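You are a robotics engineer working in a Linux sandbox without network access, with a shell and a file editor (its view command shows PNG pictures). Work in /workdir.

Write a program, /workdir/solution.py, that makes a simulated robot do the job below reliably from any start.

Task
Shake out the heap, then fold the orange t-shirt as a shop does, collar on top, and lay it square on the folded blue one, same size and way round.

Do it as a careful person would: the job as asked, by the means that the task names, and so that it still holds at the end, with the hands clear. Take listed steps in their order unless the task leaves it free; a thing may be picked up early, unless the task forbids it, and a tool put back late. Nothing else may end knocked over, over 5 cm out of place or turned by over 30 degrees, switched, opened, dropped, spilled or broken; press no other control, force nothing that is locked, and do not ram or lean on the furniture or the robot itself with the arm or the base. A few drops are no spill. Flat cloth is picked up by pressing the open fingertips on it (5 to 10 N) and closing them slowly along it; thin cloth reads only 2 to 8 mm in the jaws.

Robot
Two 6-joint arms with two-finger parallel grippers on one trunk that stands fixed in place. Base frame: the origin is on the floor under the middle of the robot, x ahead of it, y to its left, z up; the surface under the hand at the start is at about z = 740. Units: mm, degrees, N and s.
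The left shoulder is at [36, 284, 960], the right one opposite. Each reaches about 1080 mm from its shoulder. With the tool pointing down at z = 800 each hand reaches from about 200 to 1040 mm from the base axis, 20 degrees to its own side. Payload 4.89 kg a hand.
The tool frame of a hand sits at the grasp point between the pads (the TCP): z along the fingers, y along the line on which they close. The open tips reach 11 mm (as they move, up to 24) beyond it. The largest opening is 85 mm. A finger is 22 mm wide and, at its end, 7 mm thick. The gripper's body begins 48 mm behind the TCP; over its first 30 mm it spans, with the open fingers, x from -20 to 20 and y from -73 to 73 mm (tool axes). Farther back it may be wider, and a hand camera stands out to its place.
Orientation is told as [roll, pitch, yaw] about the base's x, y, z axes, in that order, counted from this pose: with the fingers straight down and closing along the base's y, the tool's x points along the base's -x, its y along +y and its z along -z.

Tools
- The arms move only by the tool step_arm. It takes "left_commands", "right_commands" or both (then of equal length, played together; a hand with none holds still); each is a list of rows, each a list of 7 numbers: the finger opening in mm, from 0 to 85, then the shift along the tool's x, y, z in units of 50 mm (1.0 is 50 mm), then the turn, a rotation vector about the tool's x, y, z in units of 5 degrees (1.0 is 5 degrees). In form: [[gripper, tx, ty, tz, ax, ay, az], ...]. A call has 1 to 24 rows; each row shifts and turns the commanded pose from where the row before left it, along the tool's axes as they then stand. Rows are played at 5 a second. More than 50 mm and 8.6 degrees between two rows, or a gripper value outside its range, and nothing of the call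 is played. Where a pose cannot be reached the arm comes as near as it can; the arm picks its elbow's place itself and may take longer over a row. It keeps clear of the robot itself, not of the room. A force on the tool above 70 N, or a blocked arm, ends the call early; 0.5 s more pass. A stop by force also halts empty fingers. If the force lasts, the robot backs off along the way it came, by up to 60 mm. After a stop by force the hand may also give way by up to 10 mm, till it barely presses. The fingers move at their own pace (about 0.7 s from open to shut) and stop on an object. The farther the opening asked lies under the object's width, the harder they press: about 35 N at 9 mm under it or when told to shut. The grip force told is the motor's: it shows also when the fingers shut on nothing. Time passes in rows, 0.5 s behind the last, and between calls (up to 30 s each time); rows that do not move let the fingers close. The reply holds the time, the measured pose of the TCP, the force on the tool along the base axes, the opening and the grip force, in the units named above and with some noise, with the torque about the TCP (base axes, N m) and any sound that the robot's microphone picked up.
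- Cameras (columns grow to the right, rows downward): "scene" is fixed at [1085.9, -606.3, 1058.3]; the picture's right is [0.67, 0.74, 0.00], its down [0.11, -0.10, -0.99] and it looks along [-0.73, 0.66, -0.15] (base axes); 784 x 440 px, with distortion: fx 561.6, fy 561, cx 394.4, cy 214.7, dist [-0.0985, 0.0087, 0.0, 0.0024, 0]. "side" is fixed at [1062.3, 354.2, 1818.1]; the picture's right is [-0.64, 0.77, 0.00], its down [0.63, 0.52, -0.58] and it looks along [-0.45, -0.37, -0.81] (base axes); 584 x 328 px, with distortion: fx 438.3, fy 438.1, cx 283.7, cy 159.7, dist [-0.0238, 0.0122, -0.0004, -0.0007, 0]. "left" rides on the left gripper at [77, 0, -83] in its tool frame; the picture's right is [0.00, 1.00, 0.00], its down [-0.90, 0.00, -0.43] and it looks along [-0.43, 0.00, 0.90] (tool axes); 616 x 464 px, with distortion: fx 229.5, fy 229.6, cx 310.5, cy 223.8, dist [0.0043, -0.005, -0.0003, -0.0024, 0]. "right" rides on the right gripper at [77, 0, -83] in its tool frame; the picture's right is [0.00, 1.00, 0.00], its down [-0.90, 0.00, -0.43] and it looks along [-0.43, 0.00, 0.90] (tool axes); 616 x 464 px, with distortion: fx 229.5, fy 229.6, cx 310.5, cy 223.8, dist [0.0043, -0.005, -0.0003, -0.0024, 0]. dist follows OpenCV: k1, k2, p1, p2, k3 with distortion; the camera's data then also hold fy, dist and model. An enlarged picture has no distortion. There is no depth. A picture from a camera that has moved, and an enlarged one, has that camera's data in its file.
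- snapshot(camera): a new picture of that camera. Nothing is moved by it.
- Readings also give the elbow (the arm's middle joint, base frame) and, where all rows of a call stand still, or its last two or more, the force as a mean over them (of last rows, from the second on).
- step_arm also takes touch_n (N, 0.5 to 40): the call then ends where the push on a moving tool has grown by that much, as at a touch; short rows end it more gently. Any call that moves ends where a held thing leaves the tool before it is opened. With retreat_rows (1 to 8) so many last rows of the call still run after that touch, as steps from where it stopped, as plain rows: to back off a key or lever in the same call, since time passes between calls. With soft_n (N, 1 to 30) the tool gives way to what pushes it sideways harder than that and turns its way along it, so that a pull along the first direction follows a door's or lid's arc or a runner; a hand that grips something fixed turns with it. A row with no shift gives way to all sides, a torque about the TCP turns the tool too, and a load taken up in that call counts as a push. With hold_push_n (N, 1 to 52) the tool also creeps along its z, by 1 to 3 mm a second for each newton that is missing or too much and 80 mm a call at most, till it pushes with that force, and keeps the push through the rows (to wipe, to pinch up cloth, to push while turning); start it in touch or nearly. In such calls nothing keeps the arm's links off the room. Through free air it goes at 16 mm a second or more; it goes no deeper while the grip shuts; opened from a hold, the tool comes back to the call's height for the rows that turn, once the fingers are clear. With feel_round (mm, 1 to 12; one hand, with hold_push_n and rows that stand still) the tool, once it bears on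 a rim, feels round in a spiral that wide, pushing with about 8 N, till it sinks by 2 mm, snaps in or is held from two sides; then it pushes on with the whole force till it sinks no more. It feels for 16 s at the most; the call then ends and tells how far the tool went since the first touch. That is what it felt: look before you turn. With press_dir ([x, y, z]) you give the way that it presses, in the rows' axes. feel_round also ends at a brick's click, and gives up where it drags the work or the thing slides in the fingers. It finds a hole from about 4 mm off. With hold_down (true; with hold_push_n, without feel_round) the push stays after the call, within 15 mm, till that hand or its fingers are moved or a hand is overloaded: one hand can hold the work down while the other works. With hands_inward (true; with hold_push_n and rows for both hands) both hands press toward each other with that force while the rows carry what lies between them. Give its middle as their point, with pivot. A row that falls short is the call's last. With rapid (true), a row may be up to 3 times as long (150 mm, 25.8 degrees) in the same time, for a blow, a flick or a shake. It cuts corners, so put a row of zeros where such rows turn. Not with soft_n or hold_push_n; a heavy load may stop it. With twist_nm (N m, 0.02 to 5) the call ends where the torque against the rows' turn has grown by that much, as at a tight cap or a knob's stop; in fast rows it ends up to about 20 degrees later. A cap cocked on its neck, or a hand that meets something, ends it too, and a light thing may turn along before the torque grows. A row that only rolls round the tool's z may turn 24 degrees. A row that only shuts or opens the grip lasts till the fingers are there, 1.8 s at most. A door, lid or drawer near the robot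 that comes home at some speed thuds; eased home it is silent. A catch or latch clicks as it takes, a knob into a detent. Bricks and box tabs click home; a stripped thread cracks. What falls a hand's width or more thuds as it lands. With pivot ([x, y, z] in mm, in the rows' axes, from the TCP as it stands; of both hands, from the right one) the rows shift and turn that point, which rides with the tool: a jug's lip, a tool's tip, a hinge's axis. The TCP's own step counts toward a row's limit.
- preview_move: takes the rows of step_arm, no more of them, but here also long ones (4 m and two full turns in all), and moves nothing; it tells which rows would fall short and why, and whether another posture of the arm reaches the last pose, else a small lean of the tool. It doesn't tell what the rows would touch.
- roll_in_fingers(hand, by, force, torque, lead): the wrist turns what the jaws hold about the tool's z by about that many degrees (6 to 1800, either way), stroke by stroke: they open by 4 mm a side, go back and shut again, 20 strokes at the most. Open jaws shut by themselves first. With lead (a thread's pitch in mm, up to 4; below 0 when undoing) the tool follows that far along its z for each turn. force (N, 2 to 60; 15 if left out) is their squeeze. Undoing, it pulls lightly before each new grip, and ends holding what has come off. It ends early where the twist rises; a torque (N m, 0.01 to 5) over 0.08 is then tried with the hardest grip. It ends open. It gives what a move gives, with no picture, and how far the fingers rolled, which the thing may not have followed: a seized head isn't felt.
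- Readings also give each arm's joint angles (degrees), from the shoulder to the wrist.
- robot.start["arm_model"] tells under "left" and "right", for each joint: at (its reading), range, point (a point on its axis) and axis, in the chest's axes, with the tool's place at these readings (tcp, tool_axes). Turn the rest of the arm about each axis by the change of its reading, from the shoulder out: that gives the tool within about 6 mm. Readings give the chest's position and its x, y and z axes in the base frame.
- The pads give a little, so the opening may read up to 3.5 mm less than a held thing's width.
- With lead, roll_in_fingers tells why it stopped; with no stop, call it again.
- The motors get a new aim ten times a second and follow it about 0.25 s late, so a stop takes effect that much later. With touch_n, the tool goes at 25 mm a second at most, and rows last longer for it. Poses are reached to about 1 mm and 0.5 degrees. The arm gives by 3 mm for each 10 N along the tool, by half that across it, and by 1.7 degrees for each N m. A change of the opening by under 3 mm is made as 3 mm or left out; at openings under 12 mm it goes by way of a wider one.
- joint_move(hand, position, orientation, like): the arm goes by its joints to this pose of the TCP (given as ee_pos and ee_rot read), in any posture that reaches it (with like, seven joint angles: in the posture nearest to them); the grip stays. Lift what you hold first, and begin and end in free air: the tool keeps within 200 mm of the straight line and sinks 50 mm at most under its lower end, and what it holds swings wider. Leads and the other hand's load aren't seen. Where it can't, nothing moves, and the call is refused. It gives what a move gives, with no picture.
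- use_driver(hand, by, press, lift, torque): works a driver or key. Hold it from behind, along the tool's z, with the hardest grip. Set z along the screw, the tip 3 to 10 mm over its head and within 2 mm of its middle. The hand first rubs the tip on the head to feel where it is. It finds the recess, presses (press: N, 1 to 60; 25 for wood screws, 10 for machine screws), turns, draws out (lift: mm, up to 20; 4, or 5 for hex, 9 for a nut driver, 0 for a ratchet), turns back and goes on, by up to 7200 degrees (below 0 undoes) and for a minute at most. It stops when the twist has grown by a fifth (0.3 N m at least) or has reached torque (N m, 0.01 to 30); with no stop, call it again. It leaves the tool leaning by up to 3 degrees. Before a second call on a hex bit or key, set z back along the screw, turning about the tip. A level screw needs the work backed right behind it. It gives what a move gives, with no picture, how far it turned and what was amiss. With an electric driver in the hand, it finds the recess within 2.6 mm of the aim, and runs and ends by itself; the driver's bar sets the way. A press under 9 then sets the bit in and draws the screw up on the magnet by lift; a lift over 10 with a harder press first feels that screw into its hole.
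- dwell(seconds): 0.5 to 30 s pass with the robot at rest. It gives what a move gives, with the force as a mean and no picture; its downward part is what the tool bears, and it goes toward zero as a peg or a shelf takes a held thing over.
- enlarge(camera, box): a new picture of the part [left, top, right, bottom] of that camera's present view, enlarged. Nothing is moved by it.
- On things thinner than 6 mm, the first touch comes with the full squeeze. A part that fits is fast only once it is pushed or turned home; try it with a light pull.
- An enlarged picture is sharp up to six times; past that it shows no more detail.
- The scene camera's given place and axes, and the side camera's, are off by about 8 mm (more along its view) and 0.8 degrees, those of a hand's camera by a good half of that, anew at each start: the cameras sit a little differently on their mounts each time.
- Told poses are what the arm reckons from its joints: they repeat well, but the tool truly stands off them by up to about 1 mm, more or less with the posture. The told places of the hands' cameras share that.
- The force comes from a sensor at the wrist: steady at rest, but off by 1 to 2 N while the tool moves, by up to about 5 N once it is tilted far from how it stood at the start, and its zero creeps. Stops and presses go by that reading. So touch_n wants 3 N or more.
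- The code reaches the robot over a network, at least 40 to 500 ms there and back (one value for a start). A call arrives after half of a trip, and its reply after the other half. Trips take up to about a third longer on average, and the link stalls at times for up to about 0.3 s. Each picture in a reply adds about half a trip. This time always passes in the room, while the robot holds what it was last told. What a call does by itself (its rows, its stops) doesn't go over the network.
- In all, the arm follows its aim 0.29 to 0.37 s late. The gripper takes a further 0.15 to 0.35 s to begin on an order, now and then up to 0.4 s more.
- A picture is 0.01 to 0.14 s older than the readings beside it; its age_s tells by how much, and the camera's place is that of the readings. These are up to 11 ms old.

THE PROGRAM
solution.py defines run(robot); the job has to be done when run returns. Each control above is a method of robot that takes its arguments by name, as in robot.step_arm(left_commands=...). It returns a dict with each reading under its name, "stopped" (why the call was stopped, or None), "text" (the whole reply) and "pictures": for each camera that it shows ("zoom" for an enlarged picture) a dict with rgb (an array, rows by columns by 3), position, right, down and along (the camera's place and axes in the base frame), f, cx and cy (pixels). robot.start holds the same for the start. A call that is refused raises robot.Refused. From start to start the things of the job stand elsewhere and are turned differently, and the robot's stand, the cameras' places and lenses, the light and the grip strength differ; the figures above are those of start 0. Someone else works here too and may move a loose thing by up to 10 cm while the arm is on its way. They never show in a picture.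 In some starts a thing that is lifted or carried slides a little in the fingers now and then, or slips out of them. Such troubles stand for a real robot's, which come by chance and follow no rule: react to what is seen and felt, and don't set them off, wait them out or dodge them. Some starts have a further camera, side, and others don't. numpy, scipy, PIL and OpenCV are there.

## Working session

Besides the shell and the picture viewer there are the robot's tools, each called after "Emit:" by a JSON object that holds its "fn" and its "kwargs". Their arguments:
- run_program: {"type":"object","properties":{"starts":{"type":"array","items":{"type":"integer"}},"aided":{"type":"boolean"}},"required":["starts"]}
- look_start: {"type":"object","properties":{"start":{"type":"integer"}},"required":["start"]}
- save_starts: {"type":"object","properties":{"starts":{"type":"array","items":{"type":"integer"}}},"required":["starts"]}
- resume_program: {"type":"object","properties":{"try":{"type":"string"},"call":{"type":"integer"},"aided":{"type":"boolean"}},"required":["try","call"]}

Start 0 reads:
time_s: 0.0
left_ee_pos: [522.5, 202.5, 1022.5]
left_ee_rot: [0.0, -0.1, 0.0]
left_wrist_force: [0.0, 0.0, 0.0]
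left_ft_torque: [0.0, 0.0, 0.0]
left_grip_width: 85.2
left_finger_force: 0.0
left_joint angles: [10.0, 2.7, 0.0, 105.2, 107.9, 90.0, 9.9]
left_elbow: [77.8, 409.9, 1385.2]
right_ee_pos: [594.9, -377.9, 1040.9]
right_ee_rot: [0.1, 0.0, -0.1]
right_wrist_force: [0.0, 0.0, 0.0]
right_ft_torque: [0.0, 0.0, 0.0]
right_grip_width: 85.2
right_finger_force: 0.1
right_joint angles: [-10.0, 5.4, 0.0, 99.4, 104.9, 89.9, -9.9]
right_elbow: [101.1, -419.9, 1383.1]
chest position: [-0.1, -0.0, 960.0]
chest axes: [[1.0, -0.0002, 0.0], [0.0002, 1.0, 0.0], [0.0, 0.0, 1.0]]
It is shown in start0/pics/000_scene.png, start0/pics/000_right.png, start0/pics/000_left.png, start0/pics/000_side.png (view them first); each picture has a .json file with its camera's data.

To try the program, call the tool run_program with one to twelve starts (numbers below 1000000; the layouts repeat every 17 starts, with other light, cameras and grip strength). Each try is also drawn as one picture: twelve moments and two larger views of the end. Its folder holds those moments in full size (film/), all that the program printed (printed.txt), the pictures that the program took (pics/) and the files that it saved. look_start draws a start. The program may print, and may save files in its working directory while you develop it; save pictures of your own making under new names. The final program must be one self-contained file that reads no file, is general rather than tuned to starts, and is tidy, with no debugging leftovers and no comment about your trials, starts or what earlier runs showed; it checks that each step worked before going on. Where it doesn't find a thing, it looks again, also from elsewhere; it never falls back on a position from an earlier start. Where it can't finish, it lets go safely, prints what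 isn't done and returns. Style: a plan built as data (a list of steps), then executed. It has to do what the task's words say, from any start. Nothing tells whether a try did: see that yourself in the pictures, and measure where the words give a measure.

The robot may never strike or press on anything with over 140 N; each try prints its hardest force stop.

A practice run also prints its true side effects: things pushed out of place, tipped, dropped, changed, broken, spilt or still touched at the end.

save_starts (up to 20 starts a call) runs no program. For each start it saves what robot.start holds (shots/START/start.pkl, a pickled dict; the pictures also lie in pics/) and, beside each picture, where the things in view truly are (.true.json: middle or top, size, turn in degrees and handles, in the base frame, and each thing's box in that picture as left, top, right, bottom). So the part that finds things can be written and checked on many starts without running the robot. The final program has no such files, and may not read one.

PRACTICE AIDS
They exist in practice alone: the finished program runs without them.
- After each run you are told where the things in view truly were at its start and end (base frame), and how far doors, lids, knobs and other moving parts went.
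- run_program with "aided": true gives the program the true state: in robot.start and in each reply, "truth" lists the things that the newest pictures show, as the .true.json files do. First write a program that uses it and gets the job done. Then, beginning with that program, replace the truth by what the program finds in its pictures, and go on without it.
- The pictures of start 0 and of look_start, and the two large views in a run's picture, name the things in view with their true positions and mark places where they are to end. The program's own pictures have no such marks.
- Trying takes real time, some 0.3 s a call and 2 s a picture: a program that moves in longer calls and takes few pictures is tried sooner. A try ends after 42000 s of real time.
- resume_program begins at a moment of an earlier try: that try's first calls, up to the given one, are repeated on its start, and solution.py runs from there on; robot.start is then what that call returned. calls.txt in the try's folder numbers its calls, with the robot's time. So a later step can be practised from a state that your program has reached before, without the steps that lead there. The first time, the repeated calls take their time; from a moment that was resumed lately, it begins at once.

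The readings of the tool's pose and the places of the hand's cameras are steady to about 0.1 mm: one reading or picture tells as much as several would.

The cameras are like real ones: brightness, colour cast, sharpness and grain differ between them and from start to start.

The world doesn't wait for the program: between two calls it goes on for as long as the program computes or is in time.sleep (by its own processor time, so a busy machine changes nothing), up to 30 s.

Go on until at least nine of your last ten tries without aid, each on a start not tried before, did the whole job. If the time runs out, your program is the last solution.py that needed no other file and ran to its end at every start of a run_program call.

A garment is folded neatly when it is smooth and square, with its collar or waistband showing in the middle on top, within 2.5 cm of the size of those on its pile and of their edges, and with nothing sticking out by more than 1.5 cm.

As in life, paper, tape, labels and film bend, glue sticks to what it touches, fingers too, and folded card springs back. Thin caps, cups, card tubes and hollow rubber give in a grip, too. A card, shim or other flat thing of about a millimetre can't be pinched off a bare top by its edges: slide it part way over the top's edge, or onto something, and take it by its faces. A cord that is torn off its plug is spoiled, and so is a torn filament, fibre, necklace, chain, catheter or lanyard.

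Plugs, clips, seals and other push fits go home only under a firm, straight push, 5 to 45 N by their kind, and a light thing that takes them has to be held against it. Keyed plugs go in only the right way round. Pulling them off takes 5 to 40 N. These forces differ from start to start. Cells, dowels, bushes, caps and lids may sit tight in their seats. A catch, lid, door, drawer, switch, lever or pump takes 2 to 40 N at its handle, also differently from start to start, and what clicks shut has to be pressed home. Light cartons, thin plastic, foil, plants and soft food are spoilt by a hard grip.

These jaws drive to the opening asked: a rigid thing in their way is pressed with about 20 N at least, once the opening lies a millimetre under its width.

```bash
cd /workdir; ls -laR . | head -60; cat start0/pics/*.json; nproc; free -g; python3 -c "import cv2, numpy, scipy; print(cv2.__version__, numpy.__version__, scipy.__version__)"; pip list 2>/dev/null
```

```text
.:
total 16
drwxr-xr-x  4 agent agent 4096 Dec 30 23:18 .
drwxr-xr-x 22 root  root  4096 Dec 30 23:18 ..
drwxr-xr-x  2 agent agent 4096 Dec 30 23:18 pics
drwxr-xr-x  3 agent agent 4096 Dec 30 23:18 start0

./pics:
total 8
drwxr-xr-x 2 agent agent 4096 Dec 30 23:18 .
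drwxr-xr-x 4 agent agent 4096 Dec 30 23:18 ..

./start0:
total 12
drwxr-xr-x 3 agent agent 4096 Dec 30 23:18 .
drwxr-xr-x 4 agent agent 4096 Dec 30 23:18 ..
drwxr-xr-x 2 agent agent 4096 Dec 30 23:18 pics

./start0/pics:
total 1548
drwxr-xr-x 2 agent agent   4096 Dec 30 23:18 .
drwxr-xr-x 3 agent agent   4096 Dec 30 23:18 ..
-rw-r--r-- 1 agent agent    274 Jan  1  1970 000_left.json
-rw-r--r-- 1 agent agent 373977 Jan  1  1970 000_left.png
-rw-r--r-- 1 agent agent    273 Jan  1  1970 000_right.json
-rw-r--r-- 1 agent agent 352251 Jan  1  1970 000_right.png
-rw-r--r-- 1 agent agent    272 Jan  1  1970 000_scene.json
-rw-r--r-- 1 agent agent 551400 Jan  1  1970 000_scene.png
-rw-r--r-- 1 agent agent    276 Jan  1  1970 000_side.json
-rw-r--r-- 1 agent agent 277227 Jan  1  1970 000_side.png
{"position": [444.7, 201.8, 1105.0], "right": [0.0008, 1.0, -0.0005], "down": [0.9027, -0.0005, 0.4303], "along": [0.4303, -0.0008, -0.9027], "f": 229.5, "cx": 310.5, "cy": 223.8, "fy": 229.6, "dist": [0.0043, -0.005, -0.0003, -0.0024, 0], "model": "radial", "age_s": 0.048}{"position": [518.3, -377.8, 1123.4], "right": [0.0017, 1.0, 0.0022], "down": [0.9026, -0.0026, 0.4305], "along": [0.4305, 0.0013, -0.9026], "f": 229.5, "cx": 310.5, "cy": 223.8, "fy": 229.6, "dist": [0.0043, -0.005, -0.0003, -0.0024, 0], "model": "radial", "age_s": 0.023}{"position": [1085.9, -606.3, 1058.3], "right": [0.6691, 0.7432, 0.0], "down": [0.1142, -0.1028, -0.9881], "along": [-0.7344, 0.6611, -0.1536], "f": 561.6, "cx": 394.4, "cy": 214.7, "fy": 561.0, "dist": [-0.0985, 0.0087, 0.0, 0.0024, 0], "model": "radial", "age_s": 0.028}{"position": [1062.3, 354.2, 1818.1], "right": [-0.6372, 0.7707, 0.0], "down": [0.6257, 0.5174, -0.5837], "along": [-0.4499, -0.372, -0.8119], "f": 438.3, "cx": 283.7, "cy": 159.7, "fy":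 438.1, "dist": [-0.0238, 0.0122, -0.0004, -0.0007, 0], "model": "radial", "age_s": 0.047}2
               total        used        free      shared  buff/cache   available
Mem:               3           0           3           0           0           3
Swap:              0           0           0
4.12.0 2.3.5 1.16.1
```

View /workdir/start0/pics/000_scene.png

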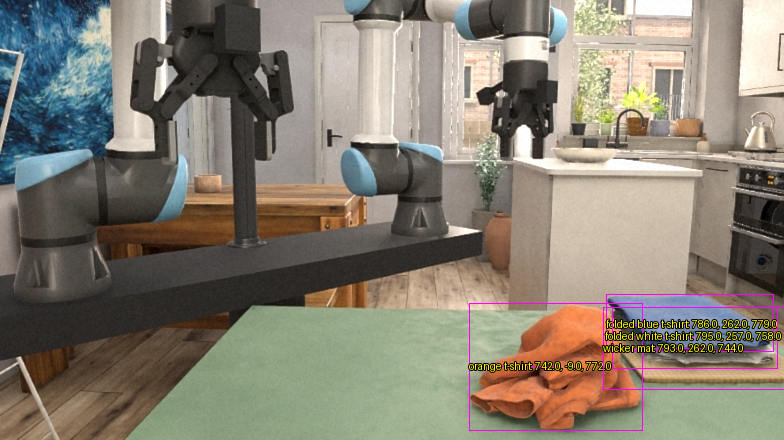

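View /workdir/start0/pics/000_right.png

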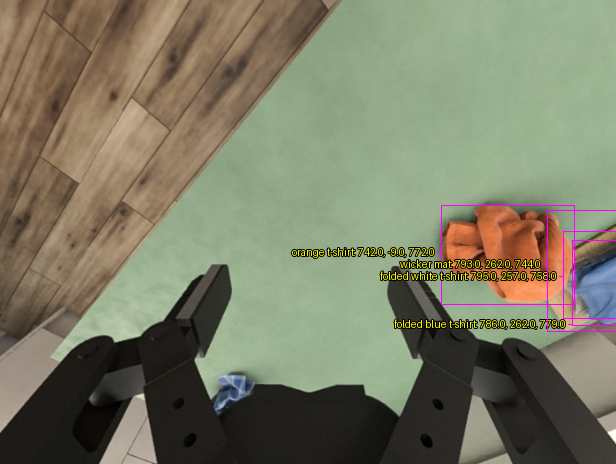

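View /workdir/start0/pics/000_left.png

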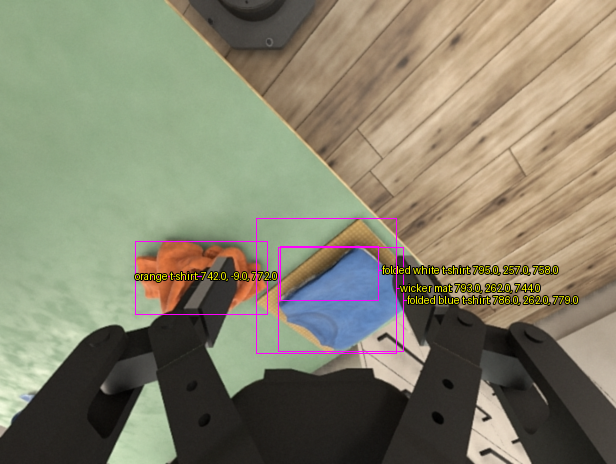

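View /workdir/start0/pics/000_side.png

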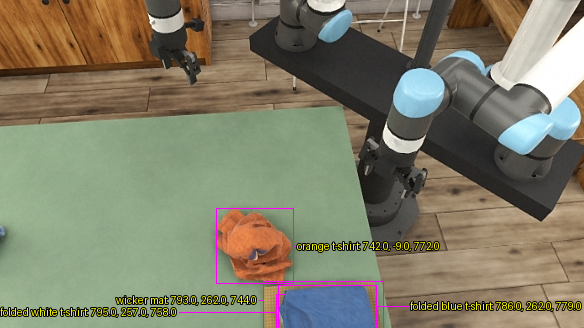

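Emit:
{"fn": "save_starts", "kwargs": {"starts": [0,1,2,3,4,5,6,7,8,9,10,11,12,13,14,15,16]}}

```text
shots/0: start.pkl, pics/000_scene.true.json, pics/000_right.true.json, pics/000_left.true.json, pics/000_side.true.json
shots/1: start.pkl, pics/000_scene.true.json, pics/000_right.true.json, pics/000_left.true.json, pics/000_side.true.json
shots/2: start.pkl, pics/000_scene.true.json, pics/000_right.true.json, pics/000_left.true.json, pics/000_side.true.json
shots/3: start.pkl, pics/000_scene.true.json, pics/000_right.true.json, pics/000_left.true.json, pics/000_side.true.json
shots/4: start.pkl, pics/000_scene.true.json, pics/000_right.true.json, pics/000_left.true.json, pics/000_side.true.json
shots/5: start.pkl, pics/000_scene.true.json, pics/000_right.true.json, pics/000_left.true.json, pics/000_side.true.json
shots/6: start.pkl, pics/000_scene.true.json, pics/000_right.true.json, pics/000_left.true.json, pics/000_side.true.json
shots/7: start.pkl, pics/000_scene.true.json, pics/000_right.true.json, pics/000_left.true.json, pics/000_side.true.json
shots/8: start.pkl, pics/000_scene.true.json, pics/000_right.true.json, pics/000_left.true.json, pics/000_side.true.json
shots/9: start.pkl, pics/000_scene.true.json, pics/000_right.true.json, pics/000_left.true.json, pics/000_side.true.json
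shots/10: start.pkl, pics/000_scene.true.json, pics/000_right.true.json, pics/000_left.true.json, pics/000_side.true.json
shots/11: start.pkl, pics/000_scene.true.json, pics/000_right.true.json, pics/000_left.true.json, pics/000_side.true.json
shots/12: start.pkl, pics/000_scene.true.json, pics/000_right.true.json, pics/000_left.true.json, pics/000_side.true.json
shots/13: start.pkl, pics/000_scene.true.json, pics/000_right.true.json, pics/000_left.true.json, pics/000_side.true.json
shots/14: start.pkl, pics/000_scene.true.json, pics/000_right.true.json, pics/000_left.true.json, pics/000_side.true.json
shots/15: start.pkl, pics/000_scene.true.json, pics/000_right.true.json, pics/000_left.true.json, pics/000_side.true.json
shots/16: start.pkl, pics/000_scene.true.json, pics/000_right.true.json, pics/000_left.true.json, pics/000_side.true.json
```

```bash
cd /workdir; mkdir -p w; cat > w/mont.py <<'E'
import pickle,json,glob,cv2,numpy as np
for grp in range(0,17,4):
    rows=[]
    for s in range(grp,min(grp+4,17)):
        st=pickle.load(open(f'shots/{s}/start.pkl','rb'))
        ims=[]
        for c in ['scene','left','right','side']:
            im=st['pictures'][c]['rgb'][:,:,::-1]
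            h=280; im=cv2.resize(im,(int(im.shape[1]*h/im.shape[0]),h),interpolation=cv2.INTER_AREA)
            ims.append(im)
        r=np.hstack(ims); r=np.ascontiguousarray(r)
        cv2.putText(r,str(s),(5,30),0,1,(0,0,255),2)
        rows.append(r)
    W=max(r.shape[1] for r in rows)
    cv2.imwrite(f'w/m{grp}.jpg',np.vstack([np.pad(r,((0,0),(0,W-r.shape[1]),(0,0))) for r in rows]))
for s in range(17):
    st=pickle.load(open(f'shots/{s}/start.pkl','rb'))
    th={}
    for f in glob.glob(f'shots/{s}/pics/*.true.json'):
        for t in json.load(open(f))['things']: th[t['name']]=t
    print('==',s,st['left_ee_pos'],st['right_ee_pos'],st['chest position'],{c:(p['rgb'].shape[:2],p['f']) for c,p in st['pictures'].items()}, st['pictures']['scene']['position'],st['pictures']['side']['position'])
    for n,t in th.items(): print('   ',{k:v for k,v in t.items() if k not in('box','corners','own_corners')})
E
python3 w/mont.py
```

```text
== 0 [522.5, 202.5, 1022.5] [594.9, -377.9, 1040.9] [-0.1, -0.0, 960.0] {'scene': ((440, 784), 561.6), 'right': ((464, 616), 229.5), 'left': ((464, 616), 229.5), 'side': ((328, 584), 438.3)} [1085.9 -606.3 1058.3] [1062.3  354.2 1818.1]
    {'name': 'orange t-shirt', 'centre': [742.0, -9.0, 772.0], 'top_z': 851.0, 'lies_open': 0.21, 'neck': [782.0, -86.0, 745.0]}
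    {'name': 'folded blue t-shirt', 'centre': [786.0, 262.0, 779.0], 'size': [189.0, 229.0, 21.0], 'yaw': -135.0, 'tilt': 0, 'foot_top_z': [769.0, 790.0]}
    {'name': 'folded white t-shirt', 'centre': [795.0, 257.0, 758.0], 'size': [189.0, 229.0, 21.0], 'yaw': -138.0, 'tilt': 0, 'foot_top_z': [746.0, 770.0]}
    {'name': 'wicker mat', 'centre': [793.0, 262.0, 744.0], 'size': [230.0, 280.0, 8.0], 'yaw': -137.0, 'tilt': 0, 'foot_top_z': [740.0, 748.0]}
== 1 [579.0, 341.7, 1072.1] [529.9, -181.9, 1048.5] [0.1, 0.1, 960.0] {'scene': ((440, 784), 561.6), 'right': ((464, 616), 229.5), 'left': ((464, 616), 229.5), 'side': ((328, 584), 438.3)} [ 124.9  597.9 1210. ] [1135.   148.7 1425.1]
    {'name': 'orange t-shirt', 'centre': [781.0, 4.0, 772.0], 'top_z': 851.0, 'lies_open': 0.21, 'neck': [831.0, -67.0, 745.0]}
    {'name': 'folded blue t-shirt', 'centre': [830.0, 360.0, 779.0], 'size': [189.0, 229.0, 21.0], 'yaw': -134.0, 'tilt': 0, 'foot_top_z': [769.0, 790.0]}
    {'name': 'folded white t-shirt', 'centre': [840.0, 356.0, 758.0], 'size': [189.0, 229.0, 21.0], 'yaw': -137.0, 'tilt': 0, 'foot_top_z': [746.0, 770.0]}
    {'name': 'wicker mat', 'centre': [837.0, 360.0, 744.0], 'size': [230.0, 280.0, 8.0], 'yaw': -135.0, 'tilt': 0, 'foot_top_z': [740.0, 748.0]}
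== 2 [533.5, 173.4, 1071.6] [505.9, -241.5, 1107.8] [0.1, -0.2, 959.9] {'scene': ((440, 784), 552.5), 'right': ((464, 616), 229.5), 'left': ((464, 616), 229.5), 'side': ((328, 584), 438.3)} [1111.5 -333.6 1112.7] [ 820.1  349.  1439.2]
    {'name': 'orange t-shirt', 'centre': [621.0, -122.0, 772.0], 'top_z': 851.0, 'lies_open': 0.21, 'neck': [701.0, -156.0, 745.0]}
    {'name': 'folded blue t-shirt', 'centre': [429.0, 191.0, 779.0], 'size': [189.0, 229.0, 21.0], 'yaw': -85.0, 'tilt': 0, 'foot_top_z': [769.0, 790.0]}
    {'name': 'folded white t-shirt', 'centre': [441.0, 198.0, 758.0], 'size': [189.0, 229.0, 21.0], 'yaw': -87.0, 'tilt': 0, 'foot_top_z': [746.0, 770.0]}
    {'name': 'wicker mat', 'centre': [434.0, 196.0, 744.0], 'size': [230.0, 280.0, 8.0], 'yaw': -86.0, 'tilt': 0, 'foot_top_z': [740.0, 748.0]}
== 3 [624.0, 242.7, 1070.0] [522.0, -203.6, 1083.5] [0.1, -0.0, 960.0] {'scene': ((440, 784), 561.6), 'right': ((464, 616), 229.5), 'left': ((464, 616), 229.5), 'side': ((328, 584), 438.3)} [1139.2  390.5 1046.7] [ 972.6 -321.8 1395. ]
    {'name': 'orange t-shirt', 'centre': [626.0, -50.0, 772.0], 'top_z': 851.0, 'lies_open': 0.2, 'neck': [707.0, -83.0, 745.0]}
    {'name': 'folded blue t-shirt', 'centre': [474.0, 240.0, 779.0], 'size': [189.0, 229.0, 21.0], 'yaw': -91.0, 'tilt': 0, 'foot_top_z': [769.0, 790.0]}
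    {'name': 'folded white t-shirt', 'centre': [484.0, 242.0, 758.0], 'size': [189.0, 229.0, 21.0], 'yaw': -94.0, 'tilt': 0, 'foot_top_z': [746.0, 770.0]}
    {'name': 'wicker mat', 'centre': [479.0, 244.0, 744.0], 'size': [230.0, 280.0, 8.0], 'yaw': -92.0, 'tilt': 0, 'foot_top_z': [740.0, 748.0]}
    {'name': 'coffee mill crank', 'centre': [970.0, 496.0, 1023.0], 'handles': [[970.0, 465.0, 975.0]], 'moves': 'turns', 'axis': [0.0, -1.0, 0.0], 'pivot': [970.0, 510.0, 1037.0], 'now': -0.0, 'shut_open': [0.0, 360.0]}
== 4 [691.8, 297.7, 1022.5] [530.0, -182.4, 1110.5] [-0.1, 0.1, 960.0] {'scene': ((440, 784), 561.6), 'right': ((464, 616), 229.5), 'left': ((464, 616), 229.5), 'side': ((328, 584), 438.3)} [1372.6  -86.6 1103.3] [ 993.1 -313.2 1506.1]
    {'name': 'orange t-shirt', 'centre': [776.0, -64.0, 772.0], 'top_z': 851.0, 'lies_open': 0.2, 'neck': [862.0, -77.0, 745.0]}
    {'name': 'folded blue t-shirt', 'centre': [581.0, 248.0, 779.0], 'size': [189.0, 229.0, 21.0], 'yaw': -91.0, 'tilt': 0, 'foot_top_z': [769.0, 790.0]}
    {'name': 'folded white t-shirt', 'centre': [591.0, 250.0, 758.0], 'size': [189.0, 229.0, 21.0], 'yaw': -94.0, 'tilt': 0, 'foot_top_z': [746.0, 770.0]}
    {'name': 'wicker mat', 'centre': [586.0, 252.0, 744.0], 'size': [230.0, 280.0, 8.0], 'yaw': -92.0, 'tilt': 0, 'foot_top_z': [740.0, 748.0]}
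    {'name': 'coffee mill crank', 'centre': [1070.0, 496.0, 1023.0], 'handles': [[1070.0, 465.0, 975.0]], 'moves': 'turns', 'axis': [0.0, -1.0, 0.0], 'pivot': [1070.0, 510.0, 1037.0], 'now': -0.0, 'shut_open': [0.0, 360.0]}
== 5 [530.1, 182.4, 1066.1] [492.8, -266.5, 1106.2] [-0.1, 0.1, 959.9] {'scene': ((440, 784), 561.6), 'right': ((464, 616), 229.5), 'left': ((464, 616), 229.5), 'side': ((328, 584), 384.8)} [1079.2 -588.1 1165.1] [1147.8  261.3 1344.8]
    {'name': 'orange t-shirt', 'centre': [826.0, -89.0, 772.0], 'top_z': 851.0, 'lies_open': 0.21, 'neck': [879.0, -158.0, 745.0]}
== 6 [579.9, 156.0, 1080.2] [520.4, -300.7, 1008.0] [-0.3, -0.1, 960.0] {'scene': ((440, 784), 509.7), 'right': ((464, 616), 229.5), 'left': ((464, 616), 229.5), 'side': ((328, 584), 438.3)} [1298.  -149.7 1098.4] [ 765.8  484.6 1359. ]
    {'name': 'orange t-shirt', 'centre': [820.0, -109.0, 772.0], 'top_z': 851.0, 'lies_open': 0.21, 'neck': [849.0, -191.0, 745.0]}
    {'name': 'folded blue t-shirt', 'centre': [872.0, 254.0, 779.0], 'size': [189.0, 229.0, 21.0], 'yaw': -137.0, 'tilt': 0, 'foot_top_z': [769.0, 790.0]}
== 7 [665.0, 188.2, 1043.6] [531.7, -285.0, 1007.8] [0.0, 0.0, 960.1] {'scene': ((440, 784), 561.6), 'right': ((464, 616), 229.5), 'left': ((464, 616), 229.5), 'side': ((328, 584), 438.3)} [ 250.9  542.2 1066.3] [1050.8 -462.8 1335.4]
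    {'name': 'orange t-shirt', 'centre': [768.0, -96.0, 772.0], 'top_z': 851.0, 'lies_open': 0.21, 'neck': [808.0, -174.0, 745.0]}
    {'name': 'folded blue t-shirt', 'centre': [837.0, 290.0, 779.0], 'size': [189.0, 229.0, 21.0], 'yaw': -133.0, 'tilt': 0, 'foot_top_z': [769.0, 790.0]}
    {'name': 'folded white t-shirt', 'centre': [848.0, 287.0, 758.0], 'size': [189.0, 229.0, 21.0], 'yaw': -135.0, 'tilt': 0, 'foot_top_z': [746.0, 770.0]}
    {'name': 'wicker mat', 'centre': [844.0, 290.0, 744.0], 'size': [230.0, 280.0, 8.0], 'yaw': -134.0, 'tilt': 0, 'foot_top_z': [740.0, 748.0]}
== 8 [515.1, 219.8, 1073.9] [553.3, -260.0, 1081.6] [0.1, 0.0, 960.2] {'scene': ((440, 784), 561.6), 'right': ((464, 616), 229.5), 'left': ((464, 616), 229.5), 'side': ((328, 584), 438.3)} [ 751.  -730.8 1160.3] [ 917.6  362.1 1476.4]
    {'name': 'orange t-shirt', 'centre': [767.0, -97.0, 772.0], 'top_z': 851.0, 'lies_open': 0.21, 'neck': [831.0, -157.0, 745.0]}
== 9 [664.0, 287.1, 1031.6] [518.1, -213.9, 1103.3] [-0.1, 0.1, 960.2] {'scene': ((440, 784), 561.6), 'right': ((464, 616), 229.5), 'left': ((464, 616), 229.5), 'side': ((328, 584), 438.3)} [ 999.2  587.5 1205.5] [1046.5 -209.  1525. ]
    {'name': 'orange t-shirt', 'centre': [793.0, -91.0, 772.0], 'top_z': 851.0, 'lies_open': 0.2, 'neck': [863.0, -143.0, 745.0]}
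    {'name': 'folded blue t-shirt', 'centre': [842.0, 283.0, 779.0], 'size': [189.0, 229.0, 21.0], 'yaw': -134.0, 'tilt': 0, 'foot_top_z': [769.0, 790.0]}
    {'name': 'folded white t-shirt', 'centre': [852.0, 279.0, 758.0], 'size': [189.0, 229.0, 21.0], 'yaw': -136.0, 'tilt': 0, 'foot_top_z': [746.0, 770.0]}
    {'name': 'wicker mat', 'centre': [849.0, 283.0, 744.0], 'size': [230.0, 280.0, 8.0], 'yaw': -135.0, 'tilt': 0, 'foot_top_z': [740.0, 748.0]}
== 10 [595.4, 181.4, 1048.7] [611.3, -219.7, 1084.2] [0.0, 0.1, 959.9] {'scene': ((440, 784), 561.6), 'right': ((464, 616), 229.5), 'left': ((464, 616), 229.5), 'side': ((328, 584), 438.3)} [1096.7 -223.9 1235.8] [ 793.1  522.  1297. ]
    {'name': 'orange t-shirt', 'centre': [556.0, -78.0, 772.0], 'top_z': 851.0, 'lies_open': 0.21, 'neck': [633.0, -117.0, 745.0]}
    {'name': 'folded blue t-shirt', 'centre': [395.0, 245.0, 779.0], 'size': [189.0, 229.0, 21.0], 'yaw': -89.0, 'tilt': 0, 'foot_top_z': [769.0, 790.0]}
    {'name': 'folded white t-shirt', 'centre': [405.0, 249.0, 758.0], 'size': [189.0, 229.0, 21.0], 'yaw': -91.0, 'tilt': 0, 'foot_top_z': [746.0, 770.0]}
    {'name': 'wicker mat', 'centre': [400.0, 250.0, 744.0], 'size': [230.0, 280.0, 8.0], 'yaw': -90.0, 'tilt': 0, 'foot_top_z': [740.0, 748.0]}
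    {'name': 'coffee mill crank', 'centre': [870.0, 496.0, 1023.0], 'handles': [[870.0, 465.0, 975.0]], 'moves': 'turns', 'axis': [0.0, -1.0, 0.0], 'pivot': [870.0, 510.0, 1037.0], 'now': -0.0, 'shut_open': [0.0, 360.0]}
== 11 [549.4, 111.0, 1039.3] [551.1, -516.3, 1031.3] [0.1, -0.1, 959.9] {'scene': ((440, 784), 561.6), 'right': ((464, 616), 229.5), 'left': ((464, 616), 229.5), 'side': ((328, 584), 438.3)} [   8.8 -728.1 1214.1] [1089.7   65.4 1367.4]
    {'name': 'orange t-shirt', 'centre': [603.0, -207.0, 772.0], 'top_z': 851.0, 'lies_open': 0.21, 'neck': [685.0, -233.0, 745.0]}
    {'name': 'folded blue t-shirt', 'centre': [415.0, 95.0, 779.0], 'size': [189.0, 229.0, 21.0], 'yaw': -90.0, 'tilt': 0, 'foot_top_z': [769.0, 790.0]}
    {'name': 'folded white t-shirt', 'centre': [425.0, 97.0, 758.0], 'size': [189.0, 229.0, 21.0], 'yaw': -93.0, 'tilt': 0, 'foot_top_z': [746.0, 770.0]}
    {'name': 'wicker mat', 'centre': [420.0, 99.0, 744.0], 'size': [230.0, 280.0, 8.0], 'yaw': -91.0, 'tilt': 0, 'foot_top_z': [740.0, 748.0]}
    {'name': 'coffee mill crank', 'centre': [920.0, 346.0, 1023.0], 'handles': [[920.0, 315.0, 975.0]], 'moves': 'turns', 'axis': [0.0, -1.0, 0.0], 'pivot': [920.0, 360.0, 1037.0], 'now': -0.0, 'shut_open': [0.0, 360.0]}
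== 12 [703.3, 271.5, 1009.8] [527.9, -188.8, 1066.3] [0.1, 0.1, 960.0] {'scene': ((440, 784), 561.6), 'right': ((464, 616), 229.5), 'left': ((464, 616), 229.5), 'side': ((328, 584), 438.3)} [1169.6  449.3 1151.7] [1046.8 -450.9 1310.5]
    {'name': 'orange t-shirt', 'centre': [784.0, -49.0, 772.0], 'top_z': 851.0, 'lies_open': 0.21, 'neck': [817.0, -130.0, 745.0]}
    {'name': 'folded blue t-shirt', 'centre': [860.0, 323.0, 779.0], 'size': [189.0, 229.0, 21.0], 'yaw': -130.0, 'tilt': 0, 'foot_top_z': [769.0, 790.0]}
    {'name': 'folded white t-shirt', 'centre': [874.0, 319.0, 758.0], 'size': [189.0, 229.0, 21.0], 'yaw': -133.0, 'tilt': 0, 'foot_top_z': [746.0, 770.0]}
    {'name': 'wicker mat', 'centre': [867.0, 323.0, 744.0], 'size': [230.0, 280.0, 8.0], 'yaw': -131.0, 'tilt': 0, 'foot_top_z': [740.0, 748.0]}
== 13 [548.9, 113.5, 1050.2] [618.3, -421.7, 1026.8] [-0.1, -0.0, 959.9] {'scene': ((440, 784), 561.6), 'right': ((464, 616), 229.5), 'left': ((464, 616), 229.5), 'side': ((328, 584), 438.3)} [1083.9 -685.7 1086.7] [ 829.8  255.3 1508.4]
    {'name': 'orange t-shirt', 'centre': [679.0, -181.0, 772.0], 'top_z': 851.0, 'lies_open': 0.2, 'neck': [754.0, -225.0, 745.0]}
    {'name': 'folded blue t-shirt', 'centre': [536.0, 96.0, 779.0], 'size': [189.0, 229.0, 21.0], 'yaw': -88.0, 'tilt': 0, 'foot_top_z': [769.0, 790.0]}
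    {'name': 'folded white t-shirt', 'centre': [547.0, 101.0, 758.0], 'size': [189.0, 229.0, 21.0], 'yaw': -90.0, 'tilt': 0, 'foot_top_z': [746.0, 770.0]}
    {'name': 'wicker mat', 'centre': [541.0, 100.0, 744.0], 'size': [230.0, 280.0, 8.0], 'yaw': -89.0, 'tilt': 0, 'foot_top_z': [740.0, 748.0]}
== 14 [516.7, 216.8, 1061.4] [519.6, -210.5, 1036.1] [0.1, -0.1, 960.0] {'scene': ((440, 784), 561.6), 'right': ((464, 616), 229.5), 'left': ((464, 616), 229.5), 'side': ((328, 584), 438.3)} [ 253.9  658.7 1050.1] [ 861.4 -110.6 1489.9]
    {'name': 'orange t-shirt', 'centre': [570.0, -87.0, 772.0], 'top_z': 851.0, 'lies_open': 0.2, 'neck': [645.0, -132.0, 745.0]}
    {'name': 'folded blue t-shirt', 'centre': [395.0, 245.0, 779.0], 'size': [189.0, 229.0, 21.0], 'yaw': -89.0, 'tilt': 0, 'foot_top_z': [769.0, 790.0]}
    {'name': 'folded white t-shirt', 'centre': [405.0, 249.0, 758.0], 'size': [189.0, 229.0, 21.0], 'yaw': -91.0, 'tilt': 0, 'foot_top_z': [746.0, 770.0]}
    {'name': 'wicker mat', 'centre': [400.0, 250.0, 744.0], 'size': [230.0, 280.0, 8.0], 'yaw': -90.0, 'tilt': 0, 'foot_top_z': [740.0, 748.0]}
== 15 [559.5, -23.2, 1028.0] [413.9, -524.1, 1056.4] [0.1, 0.0, 960.2] {'scene': ((440, 784), 561.6), 'right': ((464, 616), 229.5), 'left': ((464, 616), 229.5), 'side': ((328, 584), 438.3)} [ 917.1 -901.  1114.8] [1102.2  221.4 1753.9]
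    {'name': 'orange t-shirt', 'centre': [688.0, -353.0, 772.0], 'top_z': 851.0, 'lies_open': 0.21, 'neck': [775.0, -360.0, 745.0]}
    {'name': 'folded blue t-shirt', 'centre': [469.0, -59.0, 779.0], 'size': [189.0, 229.0, 21.0], 'yaw': -93.0, 'tilt': 0, 'foot_top_z': [769.0, 790.0]}
    {'name': 'folded white t-shirt', 'centre': [479.0, -59.0, 758.0], 'size': [189.0, 229.0, 21.0], 'yaw': -95.0, 'tilt': 0, 'foot_top_z': [746.0, 770.0]}
    {'name': 'wicker mat', 'centre': [474.0, -55.0, 744.0], 'size': [230.0, 280.0, 8.0], 'yaw': -94.0, 'tilt': 0, 'foot_top_z': [740.0, 748.0]}
== 16 [617.8, 327.6, 1060.1] [542.3, -141.0, 1020.1] [0.0, 0.1, 960.2] {'scene': ((440, 784), 561.6), 'right': ((464, 616), 229.5), 'left': ((464, 616), 229.5), 'side': ((328, 584), 438.3)} [ 913.5  660.1 1220.6] [1131.5 -192.3 1356.1]
    {'name': 'orange t-shirt', 'centre': [790.0, 21.0, 772.0], 'top_z': 851.0, 'lies_open': 0.21, 'neck': [837.0, -52.0, 745.0]}
    {'name': 'folded blue t-shirt', 'centre': [877.0, 389.0, 779.0], 'size': [189.0, 229.0, 21.0], 'yaw': -134.0, 'tilt': 0, 'foot_top_z': [769.0, 790.0]}
    {'name': 'folded white t-shirt', 'centre': [887.0, 385.0, 758.0], 'size': [189.0, 229.0, 21.0], 'yaw': -136.0, 'tilt': 0, 'foot_top_z': [746.0, 770.0]}
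    {'name': 'wicker mat', 'centre': [884.0, 389.0, 744.0], 'size': [230.0, 280.0, 8.0], 'yaw': -135.0, 'tilt': 0, 'foot_top_z': [740.0, 748.0]}
```

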